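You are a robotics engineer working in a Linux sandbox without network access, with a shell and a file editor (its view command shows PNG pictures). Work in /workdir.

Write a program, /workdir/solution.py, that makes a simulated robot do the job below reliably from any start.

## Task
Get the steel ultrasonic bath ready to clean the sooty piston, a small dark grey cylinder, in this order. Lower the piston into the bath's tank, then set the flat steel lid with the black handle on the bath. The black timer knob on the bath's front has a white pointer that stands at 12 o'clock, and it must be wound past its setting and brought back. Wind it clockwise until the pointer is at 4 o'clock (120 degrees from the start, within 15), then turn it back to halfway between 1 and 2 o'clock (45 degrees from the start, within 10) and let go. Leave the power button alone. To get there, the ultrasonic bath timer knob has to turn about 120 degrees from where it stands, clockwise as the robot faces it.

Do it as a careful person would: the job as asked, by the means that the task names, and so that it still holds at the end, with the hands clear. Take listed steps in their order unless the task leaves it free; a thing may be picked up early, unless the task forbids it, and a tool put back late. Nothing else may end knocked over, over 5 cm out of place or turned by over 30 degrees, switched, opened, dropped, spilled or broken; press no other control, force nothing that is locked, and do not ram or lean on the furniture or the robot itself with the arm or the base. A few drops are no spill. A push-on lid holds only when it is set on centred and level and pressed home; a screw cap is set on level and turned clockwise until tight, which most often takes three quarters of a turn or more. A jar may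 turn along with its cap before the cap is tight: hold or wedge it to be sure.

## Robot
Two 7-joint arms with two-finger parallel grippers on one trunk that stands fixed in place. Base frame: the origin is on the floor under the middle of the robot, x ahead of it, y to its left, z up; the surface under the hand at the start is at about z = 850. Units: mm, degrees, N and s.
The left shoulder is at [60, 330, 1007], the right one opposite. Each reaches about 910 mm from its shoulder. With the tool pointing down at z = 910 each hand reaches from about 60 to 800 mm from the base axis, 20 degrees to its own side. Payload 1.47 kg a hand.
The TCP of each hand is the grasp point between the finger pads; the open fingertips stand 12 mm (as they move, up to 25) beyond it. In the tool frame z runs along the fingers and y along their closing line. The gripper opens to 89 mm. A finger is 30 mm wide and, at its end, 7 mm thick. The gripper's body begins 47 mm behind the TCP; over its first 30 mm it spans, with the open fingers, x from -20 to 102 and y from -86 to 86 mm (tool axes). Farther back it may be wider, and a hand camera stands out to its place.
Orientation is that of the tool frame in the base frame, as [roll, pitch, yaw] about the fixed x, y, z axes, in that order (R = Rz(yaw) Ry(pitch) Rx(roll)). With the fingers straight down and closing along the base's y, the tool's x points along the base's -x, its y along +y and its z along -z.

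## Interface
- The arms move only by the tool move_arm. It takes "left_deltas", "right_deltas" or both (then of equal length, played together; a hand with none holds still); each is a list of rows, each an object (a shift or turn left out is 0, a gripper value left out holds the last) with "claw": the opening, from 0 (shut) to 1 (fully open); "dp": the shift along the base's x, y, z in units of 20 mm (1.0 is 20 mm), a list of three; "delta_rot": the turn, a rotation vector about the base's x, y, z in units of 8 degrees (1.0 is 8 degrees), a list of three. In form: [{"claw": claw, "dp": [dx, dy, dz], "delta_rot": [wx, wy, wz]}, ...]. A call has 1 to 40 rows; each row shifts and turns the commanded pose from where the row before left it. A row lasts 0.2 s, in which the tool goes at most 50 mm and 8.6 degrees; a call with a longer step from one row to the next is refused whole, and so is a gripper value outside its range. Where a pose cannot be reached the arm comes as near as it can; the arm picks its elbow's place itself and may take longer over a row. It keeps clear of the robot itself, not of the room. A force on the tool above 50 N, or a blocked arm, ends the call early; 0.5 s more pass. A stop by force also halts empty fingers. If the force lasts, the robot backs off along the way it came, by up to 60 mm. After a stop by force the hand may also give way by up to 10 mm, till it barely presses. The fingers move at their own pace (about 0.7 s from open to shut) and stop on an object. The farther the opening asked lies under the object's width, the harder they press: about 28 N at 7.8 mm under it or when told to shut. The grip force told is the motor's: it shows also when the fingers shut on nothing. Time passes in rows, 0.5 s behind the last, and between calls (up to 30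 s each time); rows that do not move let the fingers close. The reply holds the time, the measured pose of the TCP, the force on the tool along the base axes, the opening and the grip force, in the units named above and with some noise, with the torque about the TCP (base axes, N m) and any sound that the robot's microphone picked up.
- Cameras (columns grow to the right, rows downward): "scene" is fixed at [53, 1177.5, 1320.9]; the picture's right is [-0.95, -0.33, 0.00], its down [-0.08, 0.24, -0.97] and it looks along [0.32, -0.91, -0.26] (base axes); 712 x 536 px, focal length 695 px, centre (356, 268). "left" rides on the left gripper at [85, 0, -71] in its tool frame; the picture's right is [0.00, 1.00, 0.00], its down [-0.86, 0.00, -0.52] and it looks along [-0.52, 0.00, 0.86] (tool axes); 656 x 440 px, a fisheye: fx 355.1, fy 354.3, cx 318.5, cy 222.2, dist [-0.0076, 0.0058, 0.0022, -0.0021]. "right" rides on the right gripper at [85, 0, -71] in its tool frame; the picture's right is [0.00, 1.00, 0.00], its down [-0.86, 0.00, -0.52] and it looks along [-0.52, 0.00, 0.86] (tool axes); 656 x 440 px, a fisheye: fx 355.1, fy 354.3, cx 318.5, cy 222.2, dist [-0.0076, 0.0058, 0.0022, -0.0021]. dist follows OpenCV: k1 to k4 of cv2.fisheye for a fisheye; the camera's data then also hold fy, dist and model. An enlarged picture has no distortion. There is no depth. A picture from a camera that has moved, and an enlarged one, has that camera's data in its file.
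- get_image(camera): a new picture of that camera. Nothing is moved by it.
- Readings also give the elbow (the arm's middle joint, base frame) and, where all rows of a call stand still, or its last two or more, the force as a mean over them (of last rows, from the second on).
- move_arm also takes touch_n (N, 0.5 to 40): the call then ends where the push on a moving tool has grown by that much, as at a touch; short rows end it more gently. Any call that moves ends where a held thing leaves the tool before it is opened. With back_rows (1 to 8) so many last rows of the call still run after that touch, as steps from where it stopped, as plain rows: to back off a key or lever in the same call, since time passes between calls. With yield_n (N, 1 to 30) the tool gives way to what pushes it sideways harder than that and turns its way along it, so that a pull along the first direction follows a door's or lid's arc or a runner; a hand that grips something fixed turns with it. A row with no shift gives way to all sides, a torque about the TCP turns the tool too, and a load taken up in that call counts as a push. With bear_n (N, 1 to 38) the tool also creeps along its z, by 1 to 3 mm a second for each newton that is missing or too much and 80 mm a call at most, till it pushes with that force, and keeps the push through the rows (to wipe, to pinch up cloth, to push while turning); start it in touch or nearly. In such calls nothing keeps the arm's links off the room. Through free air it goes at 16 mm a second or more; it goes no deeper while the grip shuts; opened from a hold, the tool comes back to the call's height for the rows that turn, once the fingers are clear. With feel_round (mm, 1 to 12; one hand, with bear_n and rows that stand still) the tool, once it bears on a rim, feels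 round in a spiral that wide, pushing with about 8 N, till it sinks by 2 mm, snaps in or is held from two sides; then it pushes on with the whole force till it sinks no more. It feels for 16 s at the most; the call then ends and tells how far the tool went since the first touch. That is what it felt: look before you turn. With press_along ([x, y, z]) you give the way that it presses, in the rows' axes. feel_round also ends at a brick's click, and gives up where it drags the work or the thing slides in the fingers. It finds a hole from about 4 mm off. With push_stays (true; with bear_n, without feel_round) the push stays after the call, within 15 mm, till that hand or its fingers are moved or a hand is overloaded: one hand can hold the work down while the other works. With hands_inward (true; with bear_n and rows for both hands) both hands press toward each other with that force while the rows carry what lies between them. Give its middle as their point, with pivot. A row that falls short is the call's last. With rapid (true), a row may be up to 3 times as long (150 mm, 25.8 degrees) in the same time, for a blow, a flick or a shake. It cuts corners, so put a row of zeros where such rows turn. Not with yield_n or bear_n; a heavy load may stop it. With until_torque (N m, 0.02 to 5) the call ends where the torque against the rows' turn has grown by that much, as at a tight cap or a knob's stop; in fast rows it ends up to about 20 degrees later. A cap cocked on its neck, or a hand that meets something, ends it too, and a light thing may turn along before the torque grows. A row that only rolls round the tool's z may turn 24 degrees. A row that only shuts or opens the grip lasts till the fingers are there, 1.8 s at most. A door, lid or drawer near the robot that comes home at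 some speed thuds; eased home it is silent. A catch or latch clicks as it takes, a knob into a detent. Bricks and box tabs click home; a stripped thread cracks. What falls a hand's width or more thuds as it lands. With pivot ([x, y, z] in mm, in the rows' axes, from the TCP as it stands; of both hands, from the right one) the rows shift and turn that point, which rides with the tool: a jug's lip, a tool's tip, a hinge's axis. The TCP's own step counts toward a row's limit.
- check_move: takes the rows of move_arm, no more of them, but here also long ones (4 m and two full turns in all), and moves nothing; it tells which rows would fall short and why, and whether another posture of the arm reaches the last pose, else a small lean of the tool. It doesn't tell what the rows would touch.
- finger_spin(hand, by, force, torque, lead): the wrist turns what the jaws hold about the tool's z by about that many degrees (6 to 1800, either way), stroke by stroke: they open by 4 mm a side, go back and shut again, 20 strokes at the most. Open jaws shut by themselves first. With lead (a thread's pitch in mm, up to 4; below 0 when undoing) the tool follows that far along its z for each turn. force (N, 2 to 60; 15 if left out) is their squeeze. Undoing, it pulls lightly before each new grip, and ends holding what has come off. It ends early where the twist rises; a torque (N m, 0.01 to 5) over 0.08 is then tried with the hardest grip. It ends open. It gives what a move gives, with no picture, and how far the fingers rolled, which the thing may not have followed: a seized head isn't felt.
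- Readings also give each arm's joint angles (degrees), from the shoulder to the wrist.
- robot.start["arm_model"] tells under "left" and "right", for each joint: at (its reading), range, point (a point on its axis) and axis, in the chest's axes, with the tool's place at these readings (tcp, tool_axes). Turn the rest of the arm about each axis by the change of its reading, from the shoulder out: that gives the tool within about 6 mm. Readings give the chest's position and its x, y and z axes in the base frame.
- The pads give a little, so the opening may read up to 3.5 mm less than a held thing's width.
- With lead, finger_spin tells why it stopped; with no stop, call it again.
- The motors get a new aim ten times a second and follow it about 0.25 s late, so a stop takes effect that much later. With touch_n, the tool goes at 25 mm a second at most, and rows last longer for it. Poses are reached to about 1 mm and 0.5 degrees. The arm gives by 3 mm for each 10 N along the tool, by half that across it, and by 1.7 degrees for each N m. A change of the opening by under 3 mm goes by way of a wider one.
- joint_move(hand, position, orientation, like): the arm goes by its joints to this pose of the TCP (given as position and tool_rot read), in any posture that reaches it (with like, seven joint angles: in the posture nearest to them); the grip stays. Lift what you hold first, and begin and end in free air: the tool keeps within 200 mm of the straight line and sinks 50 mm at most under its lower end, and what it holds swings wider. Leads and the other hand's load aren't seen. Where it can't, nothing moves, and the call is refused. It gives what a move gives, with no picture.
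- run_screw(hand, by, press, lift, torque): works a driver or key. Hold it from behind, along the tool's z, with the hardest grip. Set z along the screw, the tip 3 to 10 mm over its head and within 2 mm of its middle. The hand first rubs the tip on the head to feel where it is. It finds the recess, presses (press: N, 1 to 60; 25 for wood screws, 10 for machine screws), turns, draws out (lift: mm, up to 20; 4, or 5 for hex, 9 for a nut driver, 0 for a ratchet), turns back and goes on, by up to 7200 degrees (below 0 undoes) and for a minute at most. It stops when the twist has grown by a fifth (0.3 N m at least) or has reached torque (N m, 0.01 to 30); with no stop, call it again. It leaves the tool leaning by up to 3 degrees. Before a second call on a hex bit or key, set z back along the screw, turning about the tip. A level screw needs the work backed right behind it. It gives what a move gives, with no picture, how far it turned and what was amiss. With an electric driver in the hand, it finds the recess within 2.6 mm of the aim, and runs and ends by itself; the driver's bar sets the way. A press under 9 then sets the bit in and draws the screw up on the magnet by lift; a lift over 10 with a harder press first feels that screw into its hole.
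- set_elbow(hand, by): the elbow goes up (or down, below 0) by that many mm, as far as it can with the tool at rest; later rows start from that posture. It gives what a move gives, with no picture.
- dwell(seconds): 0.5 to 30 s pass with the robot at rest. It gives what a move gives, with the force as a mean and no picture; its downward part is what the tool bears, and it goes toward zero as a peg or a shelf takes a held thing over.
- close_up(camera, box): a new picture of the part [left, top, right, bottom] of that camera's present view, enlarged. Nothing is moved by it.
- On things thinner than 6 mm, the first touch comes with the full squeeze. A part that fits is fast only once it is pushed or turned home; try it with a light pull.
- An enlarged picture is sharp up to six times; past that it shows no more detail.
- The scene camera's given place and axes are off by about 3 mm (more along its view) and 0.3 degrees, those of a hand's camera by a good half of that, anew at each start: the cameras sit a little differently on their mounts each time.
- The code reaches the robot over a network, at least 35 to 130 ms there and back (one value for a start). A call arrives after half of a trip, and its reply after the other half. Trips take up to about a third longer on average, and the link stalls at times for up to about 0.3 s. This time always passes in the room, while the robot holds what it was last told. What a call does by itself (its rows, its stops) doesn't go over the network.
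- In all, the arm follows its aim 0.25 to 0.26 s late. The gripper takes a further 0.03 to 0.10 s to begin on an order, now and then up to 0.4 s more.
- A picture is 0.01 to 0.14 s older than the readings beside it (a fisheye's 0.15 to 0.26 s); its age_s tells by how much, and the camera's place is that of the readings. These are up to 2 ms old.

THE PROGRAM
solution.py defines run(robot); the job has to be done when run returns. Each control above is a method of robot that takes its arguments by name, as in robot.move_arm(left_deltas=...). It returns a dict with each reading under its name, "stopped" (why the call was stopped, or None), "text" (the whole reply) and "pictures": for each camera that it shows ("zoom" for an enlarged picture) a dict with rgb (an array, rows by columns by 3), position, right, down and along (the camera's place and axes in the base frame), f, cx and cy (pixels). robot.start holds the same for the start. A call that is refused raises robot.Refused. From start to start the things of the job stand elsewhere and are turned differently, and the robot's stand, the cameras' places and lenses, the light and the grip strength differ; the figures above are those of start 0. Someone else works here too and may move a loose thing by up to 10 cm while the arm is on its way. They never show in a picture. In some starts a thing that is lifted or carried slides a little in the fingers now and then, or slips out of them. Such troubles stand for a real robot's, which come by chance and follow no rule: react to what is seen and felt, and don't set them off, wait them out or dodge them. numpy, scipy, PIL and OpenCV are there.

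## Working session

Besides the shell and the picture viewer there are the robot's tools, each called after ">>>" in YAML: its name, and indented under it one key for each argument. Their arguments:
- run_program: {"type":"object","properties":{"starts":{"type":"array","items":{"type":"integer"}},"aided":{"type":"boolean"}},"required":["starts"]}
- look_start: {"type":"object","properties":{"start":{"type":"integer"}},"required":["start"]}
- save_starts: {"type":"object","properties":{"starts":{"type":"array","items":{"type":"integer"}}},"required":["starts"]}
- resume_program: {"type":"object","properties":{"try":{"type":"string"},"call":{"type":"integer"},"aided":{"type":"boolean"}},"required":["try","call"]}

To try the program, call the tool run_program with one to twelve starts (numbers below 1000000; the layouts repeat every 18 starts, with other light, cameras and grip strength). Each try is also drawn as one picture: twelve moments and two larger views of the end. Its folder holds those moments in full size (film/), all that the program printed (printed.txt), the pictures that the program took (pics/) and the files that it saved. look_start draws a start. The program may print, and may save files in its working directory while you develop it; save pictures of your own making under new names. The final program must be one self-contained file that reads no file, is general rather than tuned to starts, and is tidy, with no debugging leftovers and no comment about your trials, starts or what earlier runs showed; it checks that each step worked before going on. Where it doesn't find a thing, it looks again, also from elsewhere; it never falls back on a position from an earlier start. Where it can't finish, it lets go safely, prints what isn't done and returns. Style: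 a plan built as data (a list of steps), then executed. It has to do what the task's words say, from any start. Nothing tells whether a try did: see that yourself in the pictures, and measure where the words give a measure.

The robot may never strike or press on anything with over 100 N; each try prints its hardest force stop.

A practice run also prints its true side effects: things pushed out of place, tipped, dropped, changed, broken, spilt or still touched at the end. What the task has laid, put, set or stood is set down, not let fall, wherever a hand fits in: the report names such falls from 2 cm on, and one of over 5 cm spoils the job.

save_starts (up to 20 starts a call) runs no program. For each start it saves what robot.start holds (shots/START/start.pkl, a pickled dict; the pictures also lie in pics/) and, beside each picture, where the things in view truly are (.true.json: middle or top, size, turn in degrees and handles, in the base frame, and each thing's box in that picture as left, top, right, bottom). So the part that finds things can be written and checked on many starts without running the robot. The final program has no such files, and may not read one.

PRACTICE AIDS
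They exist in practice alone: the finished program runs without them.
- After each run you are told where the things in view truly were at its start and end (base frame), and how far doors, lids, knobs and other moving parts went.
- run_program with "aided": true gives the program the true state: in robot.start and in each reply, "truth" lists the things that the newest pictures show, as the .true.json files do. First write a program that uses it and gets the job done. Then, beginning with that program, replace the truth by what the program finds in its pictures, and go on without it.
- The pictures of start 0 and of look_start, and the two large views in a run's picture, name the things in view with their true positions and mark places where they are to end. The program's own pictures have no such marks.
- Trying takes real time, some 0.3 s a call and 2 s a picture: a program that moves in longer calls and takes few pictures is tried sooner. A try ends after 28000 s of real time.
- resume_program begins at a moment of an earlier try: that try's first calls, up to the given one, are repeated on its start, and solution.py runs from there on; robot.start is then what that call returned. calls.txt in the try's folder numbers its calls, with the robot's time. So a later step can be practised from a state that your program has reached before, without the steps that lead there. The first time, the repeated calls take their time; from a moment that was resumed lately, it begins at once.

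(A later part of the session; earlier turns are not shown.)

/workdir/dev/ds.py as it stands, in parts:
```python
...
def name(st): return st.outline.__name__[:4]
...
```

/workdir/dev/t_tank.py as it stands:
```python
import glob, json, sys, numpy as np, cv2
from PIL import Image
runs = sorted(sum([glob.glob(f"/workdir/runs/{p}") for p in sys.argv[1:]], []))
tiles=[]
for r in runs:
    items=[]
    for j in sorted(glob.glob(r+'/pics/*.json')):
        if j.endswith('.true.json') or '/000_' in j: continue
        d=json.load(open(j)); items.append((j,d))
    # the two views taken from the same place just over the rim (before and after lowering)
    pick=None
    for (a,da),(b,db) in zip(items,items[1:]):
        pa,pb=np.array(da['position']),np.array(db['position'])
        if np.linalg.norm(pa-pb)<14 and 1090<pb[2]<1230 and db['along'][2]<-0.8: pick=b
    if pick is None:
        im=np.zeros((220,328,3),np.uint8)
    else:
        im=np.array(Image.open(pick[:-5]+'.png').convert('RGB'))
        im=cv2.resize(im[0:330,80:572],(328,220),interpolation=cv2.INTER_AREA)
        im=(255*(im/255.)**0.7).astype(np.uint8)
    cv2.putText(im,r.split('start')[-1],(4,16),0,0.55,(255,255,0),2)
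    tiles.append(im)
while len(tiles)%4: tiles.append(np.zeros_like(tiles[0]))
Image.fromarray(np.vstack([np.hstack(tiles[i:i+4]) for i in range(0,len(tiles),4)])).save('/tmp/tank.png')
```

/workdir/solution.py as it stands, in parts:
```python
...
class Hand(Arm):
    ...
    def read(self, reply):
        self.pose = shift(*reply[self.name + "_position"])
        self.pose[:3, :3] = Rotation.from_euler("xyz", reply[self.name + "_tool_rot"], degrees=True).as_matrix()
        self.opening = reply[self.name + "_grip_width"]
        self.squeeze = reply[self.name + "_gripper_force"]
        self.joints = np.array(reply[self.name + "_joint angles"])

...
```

```bash
cd /workdir/dev; cat p1_things.py
```

```text
# ---------------------------------------------------------------- what the things look like

def pads_outline(eye):
    """The open fingers' silhouette, in the tool frame."""
    one = np.vstack([line((-12, 44.5, 11.6), (11, 44.5, 11.6), 5), line((-14.3, 44.5, 9), (-14.3, 44.5, -18), 4),
                     line((15, 52, 9), (15, 53.2, -18), 5), line((15, 46.5, 11.6), (15, 50.5, 11.6), 1)])
    return np.vstack([one, one * (1, -1, 1)])


def finger_hulls(opening):
    """Convex parts of the gripper that its own camera sees, in the tool frame."""
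    tip, half = fingertip(opening), opening / 2
    parts = [box_points((-15.5, 15.5), (half - 0.5, half + 10), (tip - 37, tip + 0.5)),
             box_points((-12, 12), (half + 2, half + 24), (tip - 62, tip - 33)),
             box_points((-12, 12), (min(half, 20), half + 45), (-70, tip - 50))]
    return parts + [part * (1, -1, 1) for part in parts] + [box_points((-22, 22), (-60, 60), (-70, -45))]


def cylinder_outline(eye, radius, low, high, count):
    """The silhouette of a cylinder round the z axis."""
    aside, toward = np.hypot(eye[0], eye[1]), heading(eye)
    if aside <= radius:
        return arc(radius, np.clip(eye[2], low, high), count)
    half = np.degrees(np.arccos(radius / aside))
    parts = []
    for height, faces_eye in ((low, eye[2] < low), (high, eye[2] > high)):
        first, last = (half, 360 - half) if faces_eye else (-half, half)
        parts.append(arc(radius, height, round(count * (last - first) / 360), toward + first, toward + last))
    flank = round(count * (high - low) / (2 * np.pi * radius) * aside / np.linalg.norm(eye))
    for side in (toward - half, toward + half):
        parts.append(carry(turn("z", side), line((radius, 0, low), (radius, 0, high), flank)))
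    return np.vstack(parts)


def standing_outline(eye):
    """The piston's skirt is a little slimmer than its widest part, and its edges are rounded."""
    return cylinder_outline(eye, PISTON_RADIUS - 0.9, -PISTON_HEIGHT / 2 + 0.2, PISTON_HEIGHT / 2 - 1.2, 16)


def upended_outline(eye):
    """Upside down, the piston shows its hollow inside a thin rim."""
    body = cylinder_outline(eye, PISTON_RADIUS - 0.5, -PISTON_HEIGHT / 2 + 1.2, PISTON_HEIGHT / 2, 16)
    return np.vstack([body, arc(PISTON_RADIUS - 3.7, PISTON_HEIGHT / 2, 12)])


def outline_in(frame, outline, eye):
    """The outline of a thing that stands at a pose within another frame."""
    return carry(frame, outline((eye - frame[:3, 3]) @ frame[:3, :3]))


def lying_outline(eye):
    return outline_in(turn("x", 90), standing_outline, eye)


PLATE = rectangle(LID_HALF, LID_THICK, 22)
BEND = carry(shift(0, 28, 12.5) @ turn("y", -90), arc(11, 0, 2, 0, 90))
HANDLE = np.vstack([line((0, -28, 23.5), (0, 28, 23.5), 3), BEND, BEND * (1, -1, 1)])


def handle_outline(eye):
    across = np.cross(np.gradient(HANDLE, axis=1), eye - HANDLE)
    across *= 3.4 / np.linalg.norm(across, axis=-1, keepdims=True)
    return np.vstack([HANDLE + across, HANDLE - across])


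def lid_outline(eye):
    return np.vstack([PLATE, handle_outline(eye)])


def rim_outline(eye):
    return np.vstack([rectangle(BATH_HALF - 0.5, -1.5, 25, 8), rectangle(TANK_HALF, -1.5, 25)])


def on_front(middle, half):
    """A rectangle, high by wide, on the bath's front."""
    return carry(shift(*middle) @ turn("y", 90), rectangle(half, 0, 10, 1))


def bath_outline(eye):
    if eye[0] > -BATH_HALF[0] - 60:
        return rim_outline(eye)
    corners = [line((-BATH_HALF[0], y, -10), (-BATH_HALF[0], y, -160), 6) for y in (-BATH_HALF[1], BATH_HALF[1])]
    front = np.vstack([on_front(DISPLAY_AT, DISPLAY_HALF), *corners])
    return np.vstack([front, rim_outline(eye)]) if eye[2] > 30 else front


def knob_outline(eye):
    """The knob's silhouette. Its frame: origin where it meets the bath, x into the bath, z along the pointer."""
    return outline_in(turn("y", -90), lambda eye: cylinder_outline(eye, KNOB_RADIUS, 0, KNOB_LENGTH, 14), eye)


def pointer_outline(eye):
    return np.vstack([line((-KNOB_LENGTH - 1, y, 4), (-KNOB_LENGTH - 1, y, 10), 6) for y in (-1.15, 1.15)])


def rings(view, pose, *radii):
    """The tones on circles at the top of the upright piston."""
    return [view.sample(carry(pose, arc(radius, PISTON_HEIGHT / 2 - 0.5, 4).reshape(-1, 3))) for radius in radii]


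def crown_marks(view, pose):
    """Standing, the piston shows a smooth crown that stands out all round."""
    crown, beyond = rings(view, pose, 15, 24)
    step = np.percentile(np.nan_to_num(np.linalg.norm(crown - beyond, axis=-1), nan=0.1), 10)
    roughness = np.abs(np.diff(crown[:, LIGHT], 2)).mean()
    return crown, min(step / 0.2, 1) * min(2 - roughness / 0.1, 1)


def rim_marks(view, pose):
    """Upside down, it shows a bright rim round a dark hollow."""
    rim, hollow = rings(view, pose, 18, 13)
    return rim, np.percentile((rim - hollow)[:, LIGHT], 30) / 0.4


def flank_marks(view, pose):
    """Lying, it shows a gleam that runs evenly along it and stops short at both ends."""
    eye = view.eye(pose)
    angles = np.arctan2(eye[0], eye[2]) + np.linspace(-0.93, 0.93, 11)[:, None]
    along = np.r_[-28, np.linspace(-17, 17, 9), 28]
    points = np.broadcast_arrays(PISTON_RADIUS * np.sin(angles), along, PISTON_RADIUS * np.cos(angles))
    tones = view.sample(carry(pose, np.stack(points, -1)))
    light = tones[:, 1:-1, LIGHT]
    bands = light.mean(1)
    gleam = bands.max() - bands[[0, -1]].mean() - 3 * (light - bands[:, None] - light.mean(0)).std()
    ends = np.linalg.norm(tones[:, [0, -1]] - tones[:, [1, -2]], axis=-1).mean(0).min()
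    return tones[2:-2, 1:-1], min(gleam / 0.7, 1) * min(ends / 0.35, 1)


# How the piston may rest. Its marks give the tones of its bare metal and how plain they are, 1 being very plain.
Stance = namedtuple("Stance", "outline marks height plan_view yaws")
ROUND, OBLONG = arc(PISTON_RADIUS, PISTON_HEIGHT / 2, 12), rectangle((PISTON_RADIUS, PISTON_HEIGHT / 2), 10, 10, 0)
STANDING = Stance(standing_outline, crown_marks, PISTON_HEIGHT, ROUND, [0])
UPENDED = Stance(upended_outline, rim_marks, PISTON_HEIGHT, ROUND, [0])
LYING = Stance(lying_outline, flank_marks, 2 * PISTON_RADIUS, OBLONG, range(-90, 90, 10))

# The tint of grey metal, as against that of the brown bench.
GREY = np.array([-0.35, 0.03])


# ---------------------------------------------------------------- finding the things

WORKSPACE = (475, 0), (525, 1000)
MOUNT_AREA = (45, 0), (105, 240)
Sighting = namedtuple("Sighting", "pose match stance")


def tone(views, pose, points):
    """The median tones at points of a thing, in each view that shows some of them."""
    samples = [view.sample(carry(pose, points.reshape(-1, 3))) for view in views]
    samples = [sample[np.isfinite(sample[:, 0])] for sample in samples]
    return np.array([np.median(sample, 0) if len(sample) else [np.nan] * 3 for sample in samples])


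def contrast(views, pose, inner, outer):
    """By how much the tones at one set of points exceed those at another; zero where that isn't seen."""
    steps = tone(views, pose, inner) - tone(views, pose, outer)
    steps = steps[np.isfinite(steps[:, 0])]
    return steps.mean(0) if len(steps) else np.zeros(3)


def candidates(edges, height, views, middle, reach, yaws, count, cell=4.0):
    """Level poses near a middle at which the views' edges look most like a flat outline."""
    rim = int(np.abs(edges[..., :2]).max() * 1.5 / cell) + 2
    xs, ys = (at + cell * np.arange(-half, half + 1) for at, half in zip(middle, np.array(reach) // cell + rim))
    grid = np.stack(np.meshgrid(xs, ys, [height + edges[..., 2].mean()], indexing="ij"), -1)[:, :, 0]
    field = np.zeros(grid.shape[:2], np.complex64)
    for view in views:
        along_x, along_y = np.nan_to_num(np.gradient(view.sample(grid), axis=(0, 1)))
        squares = (along_x + 1j * along_y) ** 2
        field += (ndimage.gaussian_filter(squares.sum(-1), 0.8)
                  / (ndimage.gaussian_filter(np.abs(squares).sum(-1), 0.8) + 0.004))
    field, scores = np.dstack([field.real, field.imag]), []
    for yaw in yaws:
        points = carry(turn("z", yaw), edges)[..., :2]
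        normals = np.gradient(points, axis=1) @ (1j, -1)
        pattern = np.zeros((2 * rim + 1,) * 2, np.complex64)
        np.add.at(pattern, tuple(np.round(points / cell + rim).astype(int).T), (normals / np.abs(normals)).T ** 2)
        scores.append(cv2.matchTemplate(field, np.dstack([pattern.real, pattern.imag]), cv2.TM_CCORR))
    best, which = np.max(scores, 0), np.argmax(scores, 0)
    peaks = np.argwhere(best == ndimage.maximum_filter(best, 5))
    peaks = peaks[np.argsort(-best[tuple(peaks.T)])[:count]]
    return [placed(xs[i + rim], ys[j + rim], height, yaws[which[i, j]]) for i, j in peaks]


def best_of(fits):
    return max((found for found in fits if found), key=lambda found: found.match, default=None)


def seek_bath(views):
    """The bath: a double rim, and under it a front with a dark display and a white button."""
    fits = []
    for pose in candidates(rim_outline(None), BENCH + BATH_HEIGHT, views, *WORKSPACE, range(-90, 90, 3), 8):
        facing = pose @ turn("z", 180 * (pose[:2, 0] @ pose[:2, 3] < 0))
        found = fit(bath_outline, facing, views, (10, 10, 0, 0, 0, 3))
        display, button = (contrast(views, found.pose, on_front(at, half), on_front(at + (0, 0, 35), (7, 14)))[LIGHT]
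                           for at, half in ((DISPLAY_AT, (7, 24)), (BUTTON_AT, (2, 2))))
        if found.match > 0.6 and found.seen > 0.35 and display < -0.5 and button > 0.15:
            fits.append(found)
    return best_of(fits)


def piston_looks(views, pose, stance):
    """How much a thing looks like the piston: up to 0.6 for plain marks, less for any colour."""
    ratings = []
    for view in views:
        metal, plain = stance.marks(view, pose)
        ratings.append(0.6 * np.clip(plain, 0, 1) - 2 * np.linalg.norm(metal[..., 1:] - GREY, axis=-1).mean())
    return max(filter(np.isfinite, ratings), default=-1.0)


def piston_near(views, pose, stance, spread, rate):
    """The best fit near a pose. A lying piston's gleam may pass for its edge, so that fit begins at three places."""
    lying, sightings = stance is LYING, []
    for aside in (0, -10, 10) if lying else (0,):
        found = fit(stance.outline, pose @ shift(aside), views, (spread, spread, 0, 0, 0, 2 * spread * lying))
        match = found.match * found.seen * (found.seen > 0.6) + rate(views, found.pose, stance)
        sightings.append(Sighting(found.pose, match, stance))
    return best_of(sightings)


def seek_piston(views, floor, area, rate, least):
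    """The piston and its stance on a floor: where the outline's match and a further rating add up best."""
    sightings = []
    for stance in (STANDING, UPENDED, LYING):
        for pose in candidates(stance.plan_view, floor + stance.height / 2, views, *area, stance.yaws, 30, 3.0):
            if rate(views, pose, stance) > -0.4:
                sightings.append(piston_near(views, pose, stance, 8, rate))
    return best_of(sighting for sighting in sightings if sighting.match > least)


def clearest(views, pose, outline, reach):
    """The mean strength of the clearest edges within some pixels of an outline."""
    found = np.concatenate([edge_strength(view, carry(pose, outline(view.eye(pose))), reach).max(1) for view in views])
    return found[np.isfinite(found)].sum() / max(np.isfinite(found).sum(), 1)


def lid_near(views, pose):
    """A blank plate with a handle near this pose: level or, on the bench, propped up on something."""
    found = fit(lid_outline, pose, views, (8, 8, 0, 0, 0, 3))
    if 0.3 < found.match < 0.85 and pose[2, 3] < BENCH + BATH_HEIGHT / 2:
        propped = found
        for _ in range(2):
            propped = fit(lid_outline, propped.pose, views, (8, 8, 12, 5, 5, 2), 7)
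        if propped.match > found.match + 0.1 and propped.pose[2, 3] > BENCH:
            found = propped
    handle = clearest(views, found.pose, handle_outline, 1)
    plate = clearest(views, found.pose, lambda eye: rectangle(TANK_HALF, LID_THICK, 25), 5)
    return found if found.match > 0.66 and found.seen > 0.55 and handle > plate + 0.15 else None


def seek_lid(views, bath):
    """The lid, on the bench or on the bath."""
    poses = candidates(PLATE, BENCH, views, *WORKSPACE, range(-90, 90, 3), 4)
    poses += candidates(PLATE, bath[2, 3], views, bath[:2, 3], (90, 90), range(-90, 90, 3), 3)
    return best_of(lid_near(views, pose) for pose in poses)


def knob_near(view, knob, spread):
    found = fit(knob_outline, knob, [view], (0, spread, spread, 0, 0, 0))
    if found.match < 0.6 or found.seen < 0.4:
        raise Blocked("the timer knob is not to be seen where it was expected")
    return found.pose


def pointer_angle(view, knob):
    """Degrees from 12 o'clock, clockwise as the robot faces the knob."""
    knob = knob_near(view, knob, 3)
    angles = np.arange(-60, 300, 3)
    dials = np.array([knob @ turn("x", angle) for angle in angles])
    stripes = np.array([[(-KNOB_LENGTH - 1, y, z) for z in np.linspace(4.5, 8.5, 5)] for y in (-2.6, 0, 2.6)])
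    light = np.nan_to_num(view.sample(carry(dials, stripes.reshape(-1, 3)))[..., LIGHT]).reshape(-1, 3, 5)
    ridge = np.median(light[:, 1] - np.maximum(light[:, 0], light[:, 2]), axis=1)
    if ridge.max() < 0.1:
        raise Blocked("the knob's pointer cannot be made out")
    dial = fit(pointer_outline, dials[ridge.argmax()], [view], (0, 1.5, 0, 10, 0, 0), 8).pose
    twist = Rotation.from_matrix(knob[:3, :3].T @ dial[:3, :3]).as_rotvec(degrees=True)[0]
    return float(wrapped(twist - 120) + 120)
```

```bash
cd /workdir; python - <<'E'
import ast,re,collections
src=open('solution.py').read(); t=ast.parse(src)
used=collections.Counter()
for n in ast.walk(t):
    if isinstance(n,ast.Name) and isinstance(n.ctx,ast.Load): used[n.id]+=1
    if isinstance(n,ast.Attribute) and isinstance(n.ctx,ast.Load): used[n.attr]+=1
for n in ast.walk(t):
    if isinstance(n,(ast.FunctionDef,ast.ClassDef)) and not used[n.name] and not n.name.startswith('__'): print('unused def',n.name)
    if isinstance(n,ast.Name) and isinstance(n.ctx,ast.Store) and not used[n.id] and n.id!='_': print('unused var',n.id,n.lineno)
    if isinstance(n,ast.Attribute) and isinstance(n.ctx,ast.Store) and not used[n.attr]: print('unused attr',n.attr,n.lineno)
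    if isinstance(n,ast.alias) and not used[(n.asname or n.name)]: print('unused import',n.name)
import builtins
defs={n.name for n in ast.walk(t) if isinstance(n,(ast.FunctionDef,ast.ClassDef))}|{n.id for n in ast.walk(t) if isinstance(n,ast.Name) and isinstance(n.ctx,ast.Store)}|{a.arg for a in ast.walk(t) if isinstance(a,ast.arg)}|{(n.asname or n.name) for n in ast.walk(t) if isinstance(n,ast.alias)}|{n.name for n in ast.walk(t) if isinstance(n,ast.ExceptHandler)}
for n in ast.walk(t):
    if isinstance(n,ast.Name) and isinstance(n.ctx,ast.Load) and n.id not in defs and not hasattr(builtins,n.id): print('undefined',n.id,n.lineno)
print(re.findall(r'(?i)\b(dev|truth|debug|open\(|pickle|trial\b)',src))
E
mkdir -p dev_bak5; cp dev/p*.py dev_bak5/; cp solution.py dev_bak5/solution_v5.py; tail -5 solution.py
```

```text
unused def run
[]
            index = names.index(step.back_to)
            if failures[step.name] >= TRIES:
                print("Not done: " + "; ".join(names[index:]) + ".")
                return
    print("Done: the piston is in the tank, the lid is on and the timer is set.")
```

>>> run_program:
  starts: [126000,126001,126002,126003,126004,126005,126006,126007,126008]

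```text
start 126000: the program ran to its end; ended at 211 s after 97 calls; force stops 0; side effects: none; picture: runs/045_start126000/film.png
truly, at the start (base frame, mm): sooty piston middle [229.0, 7.0, 873.0], turned 48.0 degrees; bath lid middle [325.0, 492.0, 866.0], turned -105.0 degrees; ultrasonic bath middle [650.0, 160.0, 940.0], turned -90.0 degrees; ultrasonic bath timer knob middle [553.0, 126.0, 882.0], turned to 0.0 degrees (shut 0.0, open 270.0); degreaser bottle trigger middle [640.0, 9.0, 1030.0], turned to -0.0 degrees (shut 0.0, open 20.0); new spark plug middle [510.0, -30.0, 894.0], turned -90.0 degrees; spark plug stand middle [510.0, -30.0, 861.0], turned -90.0 degrees; brass jet block middle [350.0, -180.0, 858.0], turned -90.0 degrees; degreaser bottle middle [650.0, -20.0, 962.0], turned -70.0 degrees; new air filter middle [500.0, -200.0, 877.0], turned -86.0 degrees; measuring jug middle [650.0, -220.0, 922.0], turned -70.0 degrees
truly, at the end (base frame, mm): bath lid middle [651.0, 158.0, 1046.0], turned -90.0 degrees; ultrasonic bath middle [649.0, 160.0, 940.0], turned -90.0 degrees; ultrasonic bath timer knob middle [553.0, 126.0, 882.0], turned to 43.8 degrees (shut 0.0, open 270.0); degreaser bottle trigger middle [640.0, 9.0, 1030.0], turned to -0.0 degrees (shut 0.0, open 20.0); ultrasonic bath power button middle [559.0, 65.0, 876.0], slid to -0.0 (shut 0.0, open 2.0); new spark plug middle [510.0, -30.0, 894.0], turned -90.0 degrees; spare sprocket middle [350.0, -650.0, 852.0], turned -90.0 degrees; spark plug stand middle [510.0, -30.0, 861.0], turned -90.0 degrees; sponge middle [350.0, -500.0, 866.0]; degreaser bottle middle [650.0, -20.0, 962.0], turned -70.0 degrees; spindle nut middle [648.0, 316.0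, 859.0], turned 170.0 degrees; new air filter middle [500.0, -200.0, 877.0], turned -86.0 degrees; brass jet block middle [350.0, -180.0, 858.0], turned -90.0 degrees
truly, parts that move: ultrasonic bath timer knob turns from 0 (shut) to 270 (open) degrees: 0 at the start, 0 to 120.5 on the way, 43.8 at the end; degreaser bottle trigger turns from 0 (shut) to 20 (open) degrees: -0 at the start, -0 to -0 on the way, -0 at the end; ultrasonic bath power button slides from 0 (shut) to 2 (open) mm: -0 at the start, -0 to -0 on the way, -0 at the end; bottom third small-parts cabinet drawer slides from 0 (shut) to 125 (open) mm: 0 at the start, 0 to 0 on the way, 0 at the end; bottom second small-parts cabinet drawer slides from 0 (shut) to 125 (open) mm: 0 at the start, 0 to 0 on the way, 0 at the end; bottom right small-parts cabinet drawer slides from 0 (shut) to 125 (open) mm: 0 at the start, 0 to 0 on the way, 0 at the end; kitchen scale tare button slides from 0 (shut) to 2 (open) mm: -0 at the start, -0 to -0 on the way, -0 at the end; vice jaw slides from 0 (shut) to 80 (open) mm: 0 at the start, 0 to 0 on the way, 0 at the end
Done: the piston is in the tank, the lid is on and the timer is set.

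start 126001: the program ran to its end; ended at 253 s after 122 calls; force stops 0; side effects: none; picture: runs/045_start126001/film.png
truly, at the start (base frame, mm): sooty piston middle [279.0, -201.0, 873.0], turned 35.0 degrees; bath lid middle [330.0, 341.0, 866.0], turned -171.0 degrees; ultrasonic bath middle [650.0, 160.0, 940.0], turned -90.0 degrees; ultrasonic bath timer knob middle [553.0, 126.0, 882.0], turned to 0.0 degrees (shut 0.0, open 270.0); degreaser bottle trigger middle [640.0, 9.0, 1030.0], turned to -0.0 degrees (shut 0.0, open 20.0); brass jet block middle [350.0, -180.0, 858.0], turned -90.0 degrees; new spark plug middle [510.0, -30.0, 894.0], turned -90.0 degrees; new air filter middle [500.0, -200.0, 877.0], turned -86.0 degrees; spark plug stand middle [510.0, -30.0, 861.0], turned -90.0 degrees; degreaser bottle middle [650.0, -20.0, 962.0], turned -70.0 degrees; measuring jug middle [650.0, -220.0, 922.0], turned -70.0 degrees; open grease tin middle [510.0, -340.0, 868.0], turned -90.0 degrees
truly, at the end (base frame, mm): bath lid middle [651.0, 159.0, 1046.0], turned -90.0 degrees; ultrasonic bath middle [649.0, 160.0, 940.0], turned -90.0 degrees; ultrasonic bath timer knob middle [553.0, 126.0, 882.0], turned to 43.8 degrees (shut 0.0, open 270.0); degreaser bottle trigger middle [640.0, 9.0, 1030.0], turned to -0.0 degrees (shut 0.0, open 20.0); ultrasonic bath power button middle [559.0, 65.0, 876.0], slid to -0.0 (shut 0.0, open 2.0); new spark plug middle [510.0, -30.0, 894.0], turned -90.0 degrees; spare sprocket middle [350.0, -650.0, 852.0], turned -90.0 degrees; spark plug stand middle [510.0, -30.0, 861.0], turned -90.0 degrees; sponge middle [350.0, -500.0, 866.0]; degreaser bottle middle [650.0, -20.0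, 962.0], turned -70.0 degrees; brass jet block middle [350.0, -180.0, 858.0], turned -90.0 degrees; new air filter middle [500.0, -200.0, 877.0], turned -86.0 degrees
truly, parts that move: ultrasonic bath timer knob turns from 0 (shut) to 270 (open) degrees: 0 at the start, 0 to 119.6 on the way, 43.8 at the end; degreaser bottle trigger turns from 0 (shut) to 20 (open) degrees: -0 at the start, -0 to -0 on the way, -0 at the end; ultrasonic bath power button slides from 0 (shut) to 2 (open) mm: -0 at the start, -0 to -0 on the way, -0 at the end; bottom third small-parts cabinet drawer slides from 0 (shut) to 125 (open) mm: 0 at the start, 0 to 0 on the way, 0 at the end; bottom second small-parts cabinet drawer slides from 0 (shut) to 125 (open) mm: 0 at the start, 0 to 0 on the way, 0 at the end; bottom right small-parts cabinet drawer slides from 0 (shut) to 125 (open) mm: 0 at the start, 0 to 0 on the way, 0 at the end; kitchen scale tare button slides from 0 (shut) to 2 (open) mm: -0 at the start, -0 to -0 on the way, -0 at the end; vice jaw slides from 0 (shut) to 80 (open) mm: 0 at the start, 0 to 0 on the way, 0 at the end
Could not set the lid on the bath: the lid met something over the bath.
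On the way back: the left hand fell short by 127 mm and 0 degrees.
Could not see the lid square on the bath: the lid is off by 24 mm and 0 degrees.
Done: the piston is in the tank, the lid is on and the timer is set.

start 126002: the program ran to its end; ended at 289 s after 140 calls; force stops 0; side effects: none; picture: runs/045_start126002/film.png
truly, at the start (base frame, mm): sooty piston middle [260.0, -27.0, 873.0], turned 154.0 degrees; bath lid middle [315.0, 439.0, 866.0], turned 51.0 degrees; ultrasonic bath middle [650.0, 160.0, 940.0], turned -90.0 degrees; ultrasonic bath timer knob middle [553.0, 126.0, 882.0], turned to 0.0 degrees (shut 0.0, open 270.0); degreaser bottle trigger middle [640.0, 9.0, 1030.0], turned to -0.0 degrees (shut 0.0, open 20.0); new spark plug middle [510.0, -30.0, 894.0], turned -90.0 degrees; brass jet block middle [350.0, -180.0, 858.0], turned -90.0 degrees; new air filter middle [500.0, -200.0, 877.0], turned -86.0 degrees; spark plug stand middle [510.0, -30.0, 861.0], turned -90.0 degrees; degreaser bottle middle [650.0, -20.0, 962.0], turned -70.0 degrees; measuring jug middle [650.0, -220.0, 922.0], turned -70.0 degrees
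truly, at the end (base frame, mm): bath lid middle [650.0, 158.0, 1046.0], turned 90.0 degrees; ultrasonic bath middle [649.0, 160.0, 940.0], turned -90.0 degrees; ultrasonic bath timer knob middle [553.0, 126.0, 882.0], turned to 43.4 degrees (shut 0.0, open 270.0); degreaser bottle trigger middle [640.0, 9.0, 1030.0], turned to -0.0 degrees (shut 0.0, open 20.0); ultrasonic bath power button middle [559.0, 65.0, 876.0], slid to -0.0 (shut 0.0, open 2.0); new spark plug middle [510.0, -30.0, 894.0], turned -90.0 degrees; spare sprocket middle [350.0, -650.0, 852.0], turned -90.0 degrees; spark plug stand middle [510.0, -30.0, 861.0], turned -90.0 degrees; sponge middle [350.0, -500.0, 866.0]; degreaser bottle middle [650.0, -20.0, 962.0], turned -70.0 degrees; spindle nut middle [648.0, 316.0, 859.0], turned 170.0 degrees; brass jet block middle [350.0, -180.0, 858.0], turned -90.0 degrees; new air filter middle [500.0, -200.0, 877.0], turned -86.0 degrees
truly, parts that move: ultrasonic bath timer knob turns from 0 (shut) to 270 (open) degrees: 0 at the start, 0 to 121.4 on the way, 43.4 at the end; degreaser bottle trigger turns from 0 (shut) to 20 (open) degrees: -0 at the start, -0 to -0 on the way, -0 at the end; ultrasonic bath power button slides from 0 (shut) to 2 (open) mm: -0 at the start, -0 to -0 on the way, -0 at the end; bottom third small-parts cabinet drawer slides from 0 (shut) to 125 (open) mm: 0 at the start, 0 to 0 on the way, 0 at the end; bottom second small-parts cabinet drawer slides from 0 (shut) to 125 (open) mm: 0 at the start, 0 to 0 on the way, 0 at the end; bottom right small-parts cabinet drawer slides from 0 (shut) to 125 (open) mm: 0 at the start, 0 to 0 on the way, 0 at the end; kitchen scale tare button slides from 0 (shut) to 2 (open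) mm: -0 at the start, -0 to -0 on the way, -0 at the end; vice jaw slides from 0 (shut) to 80 (open) mm: 0 at the start, 0 to 0 on the way, 0 at the end
Could not lower the piston into the tank: it slipped out of the left hand.
Could not see the piston in the tank: the piston is not to be seen in the tank.
Could not pick up the piston: it slipped out of the left hand.
Done: the piston is in the tank, the lid is on and the timer is set.

start 126003: the program ran to its end; ended at 219 s after 97 calls; force stops 0; side effects: none; picture: runs/045_start126003/film.png
truly, at the start (base frame, mm): sooty piston middle [529.0, -73.0, 873.0], turned 54.0 degrees; bath lid middle [560.0, 333.0, 866.0], turned 19.0 degrees; ultrasonic bath middle [750.0, 60.0, 940.0], turned -90.0 degrees; ultrasonic bath timer knob middle [653.0, 26.0, 882.0], turned to 0.0 degrees (shut 0.0, open 270.0)
truly, at the end (base frame, mm): bath lid middle [748.0, 58.0, 1046.0], turned 89.0 degrees; ultrasonic bath middle [749.0, 59.0, 940.0], turned -90.0 degrees; ultrasonic bath timer knob middle [653.0, 26.0, 882.0], turned to 43.7 degrees (shut 0.0, open 270.0); degreaser bottle trigger middle [739.0, -91.0, 1030.0], turned to -0.0 degrees (shut 0.0, open 20.0); ultrasonic bath power button middle [659.0, -35.0, 876.0], slid to -0.0 (shut 0.0, open 2.0); new spark plug middle [610.0, -130.0, 894.0], turned -90.0 degrees; spark plug stand middle [610.0, -130.0, 861.0], turned -90.0 degrees; degreaser bottle middle [750.0, -120.0, 962.0], turned -70.0 degrees; sponge middle [450.0, -600.0, 866.0]; spare sprocket middle [450.0, -750.0, 852.0], turned -90.0 degrees; spindle nut middle [748.0, 216.0, 859.0], turned 170.0 degrees; brass jet block middle [450.0, -280.0, 858.0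], turned -90.0 degrees; new air filter middle [600.0, -300.0, 877.0], turned -86.0 degrees
truly, parts that move: ultrasonic bath timer knob turns from 0 (shut) to 270 (open) degrees: 0 at the start, 0 to 119.6 on the way, 43.7 at the end; degreaser bottle trigger turns from 0 (shut) to 20 (open) degrees: -0 at the start, -0 to -0 on the way, -0 at the end; ultrasonic bath power button slides from 0 (shut) to 2 (open) mm: -0 at the start, -0 to -0 on the way, -0 at the end; kitchen scale tare button slides from 0 (shut) to 2 (open) mm: -0 at the start, -0 to -0 on the way, -0 at the end; bottom third small-parts cabinet drawer slides from 0 (shut) to 125 (open) mm: 0 at the start, 0 to 0 on the way, 0 at the end; bottom second small-parts cabinet drawer slides from 0 (shut) to 125 (open) mm: 0 at the start, 0 to 0 on the way, 0 at the end; bottom right small-parts cabinet drawer slides from 0 (shut) to 125 (open) mm: 0 at the start, 0 to 0 on the way, 0 at the end; vice jaw slides from 0 (shut) to 80 (open) mm: 0 at the start, 0 to 0 on the way, 0 at the end
Done: the piston is in the tank, the lid is on and the timer is set.

start 126004: the program ran to its end; ended at 219 s after 100 calls; force stops 0; side effects: none; picture: runs/045_start126004/film.png
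truly, at the start (base frame, mm): sooty piston middle [544.0, -146.0, 873.0], turned 86.0 degrees; bath lid middle [476.0, 157.0, 866.0], turned -12.0 degrees; ultrasonic bath middle [749.0, -40.0, 940.0], turned -90.0 degrees; ultrasonic bath timer knob middle [653.0, -74.0, 882.0], turned to 0.0 degrees (shut 0.0, open 270.0); brass jet block middle [450.0, -380.0, 858.0], turned -90.0 degrees; new spark plug middle [610.0, -230.0, 894.0], turned -90.0 degrees; degreaser bottle trigger middle [739.0, -191.0, 1030.0], turned to -0.0 degrees (shut 0.0, open 20.0)
truly, at the end (base frame, mm): bath lid middle [752.0, -39.0, 1046.0], turned -89.0 degrees; ultrasonic bath middle [749.0, -41.0, 940.0], turned -90.0 degrees; ultrasonic bath timer knob middle [653.0, -74.0, 882.0], turned to 44.2 degrees (shut 0.0, open 270.0); degreaser bottle trigger middle [739.0, -191.0, 1030.0], turned to -0.0 degrees (shut 0.0, open 20.0); ultrasonic bath power button middle [659.0, -135.0, 876.0], slid to -0.0 (shut 0.0, open 2.0); new spark plug middle [610.0, -230.0, 894.0], turned -90.0 degrees; spark plug stand middle [610.0, -230.0, 861.0], turned -90.0 degrees; degreaser bottle middle [750.0, -220.0, 962.0], turned -70.0 degrees; sponge middle [450.0, -700.0, 866.0]; new air filter middle [600.0, -400.0, 877.0], turned -86.0 degrees; brass jet block middle [450.0, -380.0, 858.0], turned -90.0 degrees; spare sprocket middle [450.0, -850.0, 852.0], turned -90.0 degrees
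truly, parts that move: ultrasonic bath timer knob turns from 0 (shut) to 270 (open) degrees: 0 at the start, 0 to 120.5 on the way, 44.2 at the end; degreaser bottle trigger turns from 0 (shut) to 20 (open) degrees: -0 at the start, -0 to -0 on the way, -0 at the end; vice jaw slides from 0 (shut) to 80 (open) mm: 0 at the start, 0 to 0 on the way, 0 at the end; vice screw bar turns from 0 (shut) to 200 (open) degrees: 0 at the start, 0 to 0 on the way, 0 at the end; ultrasonic bath power button slides from 0 (shut) to 2 (open) mm: -0 at the start, -0 to -0 on the way, -0 at the end; kitchen scale tare button slides from 0 (shut) to 2 (open) mm: -0 at the start, -0 to -0 on the way, -0 at the end; bottom third small-parts cabinet drawer slides from 0 (shut) to 125 (open) mm: 0 at the start, 0 to 0 on the way, 0 at the end; bottom second small-parts cabinet drawer slides from 0 (shut) to 125 (open) mm: 0 at the start, 0 to 0 on the way, 0 at the end
Done: the piston is in the tank, the lid is on and the timer is set.

start 126005: the program ran to its end; ended at 261 s after 119 calls; force stops 0; side effects: none; picture: runs/045_start126005/film.png
truly, at the start (base frame, mm): sooty piston middle [463.0, -141.0, 873.0], turned -74.0 degrees; bath lid middle [429.0, 639.0, 866.0], turned -94.0 degrees; ultrasonic bath middle [700.0, 310.0, 940.0], turned -90.0 degrees; ultrasonic bath timer knob middle [603.0, 276.0, 882.0], turned to 0.0 degrees (shut 0.0, open 270.0); degreaser bottle trigger middle [690.0, 159.0, 1030.0], turned to -0.0 degrees (shut 0.0, open 20.0); new air filter middle [550.0, -50.0, 877.0], turned -86.0 degrees; brass jet block middle [400.0, -30.0, 858.0], turned -90.0 degrees; new spark plug middle [560.0, 120.0, 894.0], turned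 -90.0 degrees; measuring jug middle [700.0, -70.0, 922.0], turned -70.0 degrees; open grease tin middle [560.0, -190.0, 868.0], turned -90.0 degrees; degreaser bottle middle [700.0, 130.0, 962.0], turned -70.0 degrees; spark plug stand middle [560.0, 120.0, 861.0], turned -90.0 degrees
truly, at the end (base frame, mm): bath lid middle [699.0, 305.0, 1046.0], turned -90.0 degrees; ultrasonic bath middle [699.0, 310.0, 940.0], turned -90.0 degrees; ultrasonic bath timer knob middle [603.0, 276.0, 882.0], turned to 44.9 degrees (shut 0.0, open 270.0); degreaser bottle trigger middle [690.0, 159.0, 1030.0], turned to -0.0 degrees (shut 0.0, open 20.0); ultrasonic bath power button middle [609.0, 215.0, 876.0], slid to -0.0 (shut 0.0, open 2.0); new spark plug middle [560.0, 120.0, 894.0], turned -90.0 degrees; spark plug stand middle [560.0, 120.0, 861.0], turned -90.0 degrees; degreaser bottle middle [700.0, 130.0, 962.0], turned -70.0 degrees; spare sprocket middle [400.0, -500.0, 852.0], turned -90.0 degrees; old spark plug middle [423.0, -864.0, 969.0], turned -84.0 degrees; spindle nut middle [698.0, 466.0, 859.0], turned 170.0 degrees; rusty footrest bar middle [382.0, -873.0, 859.0], turned -90.0 degrees; new air filter middle [550.0, -50.0, 877.0], turned -86.0 degrees; sponge middle [400.0, -350.0, 866.0]
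truly, parts that move: ultrasonic bath timer knob turns from 0 (shut) to 270 (open) degrees: 0 at the start, 0 to 118 on the way, 44.9 at the end; degreaser bottle trigger turns from 0 (shut) to 20 (open) degrees: -0 at the start, -0 to -0 on the way, -0 at the end; kitchen scale tare button slides from 0 (shut) to 2 (open) mm: -0 at the start, -0 to -0 on the way, -0 at the end; ultrasonic bath power button slides from 0 (shut) to 2 (open) mm: -0 at the start, -0 to -0 on the way, -0 at the end; bottom third small-parts cabinet drawer slides from 0 (shut) to 125 (open) mm: 0 at the start, 0 to 0 on the way, 0 at the end; bottom second small-parts cabinet drawer slides from 0 (shut) to 125 (open) mm: 0 at the start, 0 to 0 on the way, 0 at the end; bottom right small-parts cabinet drawer slides from 0 (shut) to 125 (open) mm: 0 at the start, 0 to 0 on the way, 0 at the end; vice jaw slides from 0 (shut) to 80 (open) mm: 0 at the start, 0 to 0 on the way, 0 at the end
Could not set the lid on the bath: it slipped out of the left hand.
Could not see the lid square on the bath: the lid is off by 455 mm and 4 degrees.
Done: the piston is in the tank, the lid is on and the timer is set.

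start 126006: the program ran to its end; ended at 248 s after 109 calls; force stops 0; side effects: none; picture: runs/045_start126006/film.png
truly, at the start (base frame, mm): sooty piston middle [315.0, -278.0, 873.0], turned 21.0 degrees; bath lid middle [389.0, 208.0, 866.0], turned 98.0 degrees; ultrasonic bath middle [650.0, -140.0, 940.0], turned -90.0 degrees; ultrasonic bath timer knob middle [553.0, -174.0, 882.0], turned to 0.0 degrees (shut 0.0, open 270.0); degreaser bottle trigger middle [640.0, -291.0, 1030.0], turned to -0.0 degrees (shut 0.0, open 20.0); spindle nut middle [648.0, 16.0, 859.0], turned 170.0 degrees; new spark plug middle [510.0, -330.0, 894.0], turned -90.0 degrees; wheel spindle middle [644.0, 110.0, 859.0], turned -88.0 degrees; brass jet block middle [350.0, -480.0, 858.0], turned -90.0 degrees; spark plug stand middle [510.0, -330.0, 861.0], turned -90.0 degrees; bottom left small-parts cabinet drawer middle [895.0, 45.0, 1299.0], slid to 0.0 (shut 0.0, open 125.0)
truly, at the end (base frame, mm): bath lid middle [652.0, -140.0, 1046.0], turned 90.0 degrees; ultrasonic bath middle [649.0, -140.0, 940.0], turned -90.0 degrees; ultrasonic bath timer knob middle [553.0, -174.0, 882.0], turned to 49.6 degrees (shut 0.0, open 270.0); degreaser bottle trigger middle [640.0, -291.0, 1030.0], turned to -0.0 degrees (shut 0.0, open 20.0); ultrasonic bath power button middle [559.0, -235.0, 876.0], slid to -0.0 (shut 0.0, open 2.0); new spark plug middle [510.0, -330.0, 894.0], turned -90.0 degrees; spark plug stand middle [510.0, -330.0, 861.0], turned -90.0 degrees; degreaser bottle middle [650.0, -320.0, 962.0], turned -70.0 degrees; brass jet block middle [350.0, -480.0, 858.0], turned -90.0 degrees; sponge middle [350.0, -800.0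, 866.0]; open grease tin middle [510.0, -640.0, 868.0], turned -90.0 degrees; new air filter middle [500.0, -500.0, 877.0], turned -86.0 degrees
truly, parts that move: ultrasonic bath timer knob turns from 0 (shut) to 270 (open) degrees: 0 at the start, 0 to 123.9 on the way, 49.6 at the end; degreaser bottle trigger turns from 0 (shut) to 20 (open) degrees: -0 at the start, -0 to -0 on the way, -0 at the end; bottom left small-parts cabinet drawer slides from 0 (shut) to 125 (open) mm: 0 at the start, 0 to 0 on the way, 0 at the end; vice jaw slides from 0 (shut) to 80 (open) mm: 0 at the start, 0 to 0 on the way, 0 at the end; vice screw bar turns from 0 (shut) to 200 (open) degrees: 0 at the start, 0 to 0 on the way, 0 at the end; ultrasonic bath power button slides from 0 (shut) to 2 (open) mm: -0 at the start, -0 to -0 on the way, -0 at the end; bottom third small-parts cabinet drawer slides from 0 (shut) to 125 (open) mm: 0 at the start, 0 to 0 on the way, 0 at the end; bottom second small-parts cabinet drawer slides from 0 (shut) to 125 (open) mm: 0 at the start, 0 to 0 on the way, 0 at the end
Done: the piston is in the tank, the lid is on and the timer is set.

start 126007: the program ran to its end; ended at 220 s after 98 calls; force stops 0; side effects: none; picture: runs/045_start126007/film.png
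truly, at the start (base frame, mm): sooty piston middle [369.0, -203.0, 873.0], turned 88.0 degrees; bath lid middle [375.0, 594.0, 866.0], turned -155.0 degrees; ultrasonic bath middle [700.0, 210.0, 940.0], turned -90.0 degrees; ultrasonic bath timer knob middle [603.0, 176.0, 882.0], turned to 0.0 degrees (shut 0.0, open 270.0); brass jet block middle [400.0, -130.0, 858.0], turned -90.0 degrees; new air filter middle [550.0, -150.0, 877.0], turned -86.0 degrees; degreaser bottle trigger middle [690.0, 59.0, 1030.0], turned to -0.0 degrees (shut 0.0, open 20.0); new spark plug middle [560.0, 20.0, 894.0], turned -90.0 degrees; spark plug stand middle [560.0, 20.0, 861.0], turned -90.0 degrees; open grease tin middle [560.0, -290.0, 868.0], turned -90.0 degrees; measuring jug middle [700.0, -170.0, 922.0], turned -70.0 degrees
truly, at the end (base frame, mm): bath lid middle [702.0, 209.0, 1046.0], turned -90.0 degrees; ultrasonic bath middle [699.0, 209.0, 940.0], turned -90.0 degrees; ultrasonic bath timer knob middle [603.0, 176.0, 882.0], turned to 45.1 degrees (shut 0.0, open 270.0); degreaser bottle trigger middle [690.0, 59.0, 1030.0], turned to -0.0 degrees (shut 0.0, open 20.0); ultrasonic bath power button middle [609.0, 115.0, 876.0], slid to -0.0 (shut 0.0, open 2.0); new spark plug middle [560.0, 20.0, 894.0], turned -90.0 degrees; spark plug stand middle [560.0, 20.0, 861.0], turned -90.0 degrees; degreaser bottle middle [700.0, 30.0, 962.0], turned -70.0 degrees; spare sprocket middle [400.0, -600.0, 852.0], turned -90.0 degrees; sponge middle [400.0, -450.0, 866.0]; brass jet block middle [400.0, -130.0, 858.0], turned -90.0 degrees; new air filter middle [550.0, -150.0, 877.0], turned -86.0 degrees
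truly, parts that move: ultrasonic bath timer knob turns from 0 (shut) to 270 (open) degrees: 0 at the start, 0 to 117.2 on the way, 45.1 at the end; degreaser bottle trigger turns from 0 (shut) to 20 (open) degrees: -0 at the start, -0 to -0 on the way, -0 at the end; ultrasonic bath power button slides from 0 (shut) to 2 (open) mm: -0 at the start, -0 to -0 on the way, -0 at the end; bottom third small-parts cabinet drawer slides from 0 (shut) to 125 (open) mm: 0 at the start, 0 to 0 on the way, 0 at the end; bottom second small-parts cabinet drawer slides from 0 (shut) to 125 (open) mm: 0 at the start, 0 to 0 on the way, 0 at the end; bottom right small-parts cabinet drawer slides from 0 (shut) to 125 (open) mm: 0 at the start, 0 to 0 on the way, 0 at the end; third third small-parts cabinet drawer slides from 0 (shut) to 125 (open) mm: 0 at the start, 0 to 0 on the way, 0 at the end; kitchen scale tare button slides from 0 (shut) to 2 (open) mm: -0 at the start, -0 to -0 on the way, -0 at the end
Done: the piston is in the tank, the lid is on and the timer is set.

start 126008: the program ran to its end; ended at 222 s after 100 calls; force stops 0; side effects: none; picture: runs/045_start126008/film.png
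truly, at the start (base frame, mm): sooty piston middle [248.0, -206.0, 873.0], turned -92.0 degrees; bath lid middle [308.0, 113.0, 866.0], turned 98.0 degrees; ultrasonic bath middle [650.0, -140.0, 940.0], turned -90.0 degrees; ultrasonic bath timer knob middle [553.0, -174.0, 882.0], turned to 0.0 degrees (shut 0.0, open 270.0); degreaser bottle trigger middle [640.0, -291.0, 1030.0], turned to -0.0 degrees (shut 0.0, open 20.0); new spark plug middle [510.0, -330.0, 894.0], turned -90.0 degrees
truly, at the end (base frame, mm): bath lid middle [651.0, -142.0, 1046.0], turned 89.0 degrees; ultrasonic bath middle [649.0, -140.0, 940.0], turned -90.0 degrees; ultrasonic bath timer knob middle [553.0, -174.0, 882.0], turned to 43.2 degrees (shut 0.0, open 270.0); degreaser bottle trigger middle [640.0, -291.0, 1030.0], turned to -0.0 degrees (shut 0.0, open 20.0); ultrasonic bath power button middle [559.0, -235.0, 876.0], slid to -0.0 (shut 0.0, open 2.0); new spark plug middle [510.0, -330.0, 894.0], turned -90.0 degrees; spark plug stand middle [510.0, -330.0, 861.0], turned -90.0 degrees; degreaser bottle middle [650.0, -320.0, 962.0], turned -70.0 degrees; brass jet block middle [350.0, -480.0, 858.0], turned -90.0 degrees; sponge middle [350.0, -800.0, 866.0]; open grease tin middle [510.0, -640.0, 868.0], turned -90.0 degrees; new air filter middle [500.0, -500.0, 877.0], turned -86.0 degrees
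truly, parts that move: ultrasonic bath timer knob turns from 0 (shut) to 270 (open) degrees: 0 at the start, 0 to 116.9 on the way, 43.2 at the end; degreaser bottle trigger turns from 0 (shut) to 20 (open) degrees: -0 at the start, -0 to -0 on the way, -0 at the end; vice jaw slides from 0 (shut) to 80 (open) mm: 0 at the start, 0 to 0 on the way, 0 at the end; vice screw bar turns from 0 (shut) to 200 (open) degrees: 0 at the start, 0 to 0 on the way, 0 at the end; ultrasonic bath power button slides from 0 (shut) to 2 (open) mm: -0 at the start, -0 to -0 on the way, -0 at the end; bottom right small-parts cabinet drawer slides from 0 (shut) to 125 (open) mm: 0 at the start, 0 to 0 on the way, 0 at the end
Done: the piston is in the tank, the lid is on and the timer is set.
```

```bash
cd /workdir; python dev/t_tank.py '045_start*'; cat runs/045_start126001/calls.txt | sed -n 28,85p | cut -c1-200; ls runs/045_start126001 runs/045_start126001/pics | head -60
```

```text
28 79.7 s move_arm
29 79.7 s get_image
30 81.0 s move_arm
31 82.0 s dwell
32 83.6 s move_arm
33 89.0 s move_arm
34 89.0 s get_image
35 92.1 s move_arm
36 93.8 s move_arm
37 94.8 s move_arm
38 95.9 s dwell
39 97.1 s move_arm
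40 100.6 s move_arm
41 101.5 s move_arm
42 104.8 s move_arm
43 106.0 s move_arm
44 106.1 s get_image
45 109.5 s dwell
46 110.3 s move_arm
47 118.4 s joint_move
48 118.5 s check_move
49 119.6 s move_arm
50 119.7 s get_image
51 123.7 s move_arm
52 125.1 s move_arm
53 127.7 s move_arm
54 127.7 s get_image
55 129.0 s move_arm
56 130.0 s dwell
57 131.2 s move_arm
58 132.6 s move_arm
59 132.6 s get_image
60 134.1 s move_arm
61 134.8 s move_arm
62 136.6 s move_arm
63 138.9 s move_arm
64 139.9 s move_arm
65 141.5 s move_arm
66 143.6 s move_arm
67 144.8 s move_arm
68 144.8 s get_image
69 154.3 s joint_move
70 154.4 s check_move
71 156.7 s move_arm
72 156.8 s get_image
73 158.0 s move_arm
74 158.1 s get_image
75 161.2 s move_arm
76 164.5 s move_arm
77 165.5 s move_arm
78 166.6 s dwell
79 169.9 s move_arm
80 170.9 s move_arm
81 174.3 s move_arm
82 176.3 s move_arm
83 176.3 s get_image
84 179.4 s move_arm
85 182.8 s move_arm
runs/045_start126001:
calls.txt
film
film.png
pics
printed.txt
solution.py

runs/045_start126001/pics:
000_left.json
000_left.png
000_right.json
000_right.png
000_scene.json
000_scene.png
010_left.json
010_left.png
013_left.json
013_left.png
019_left.json
019_left.png
027_left.json
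027_left.png
033_left.json
033_left.png
038_left.json
038_left.png
045_left.json
045_left.png
058_left.json
058_left.png
065_left.json
065_left.png
070_left.json
070_left.png
076_left.json
076_left.png
086_left.json
086_left.png
091_left.json
091_left.png
093_left.json
093_left.png
104_left.json
104_left.png
115_left.json
115_left.png
125_left.json
125_left.png
126_left.json
126_left.png
137_left.json
137_left.png
147_left.json
147_left.png
```

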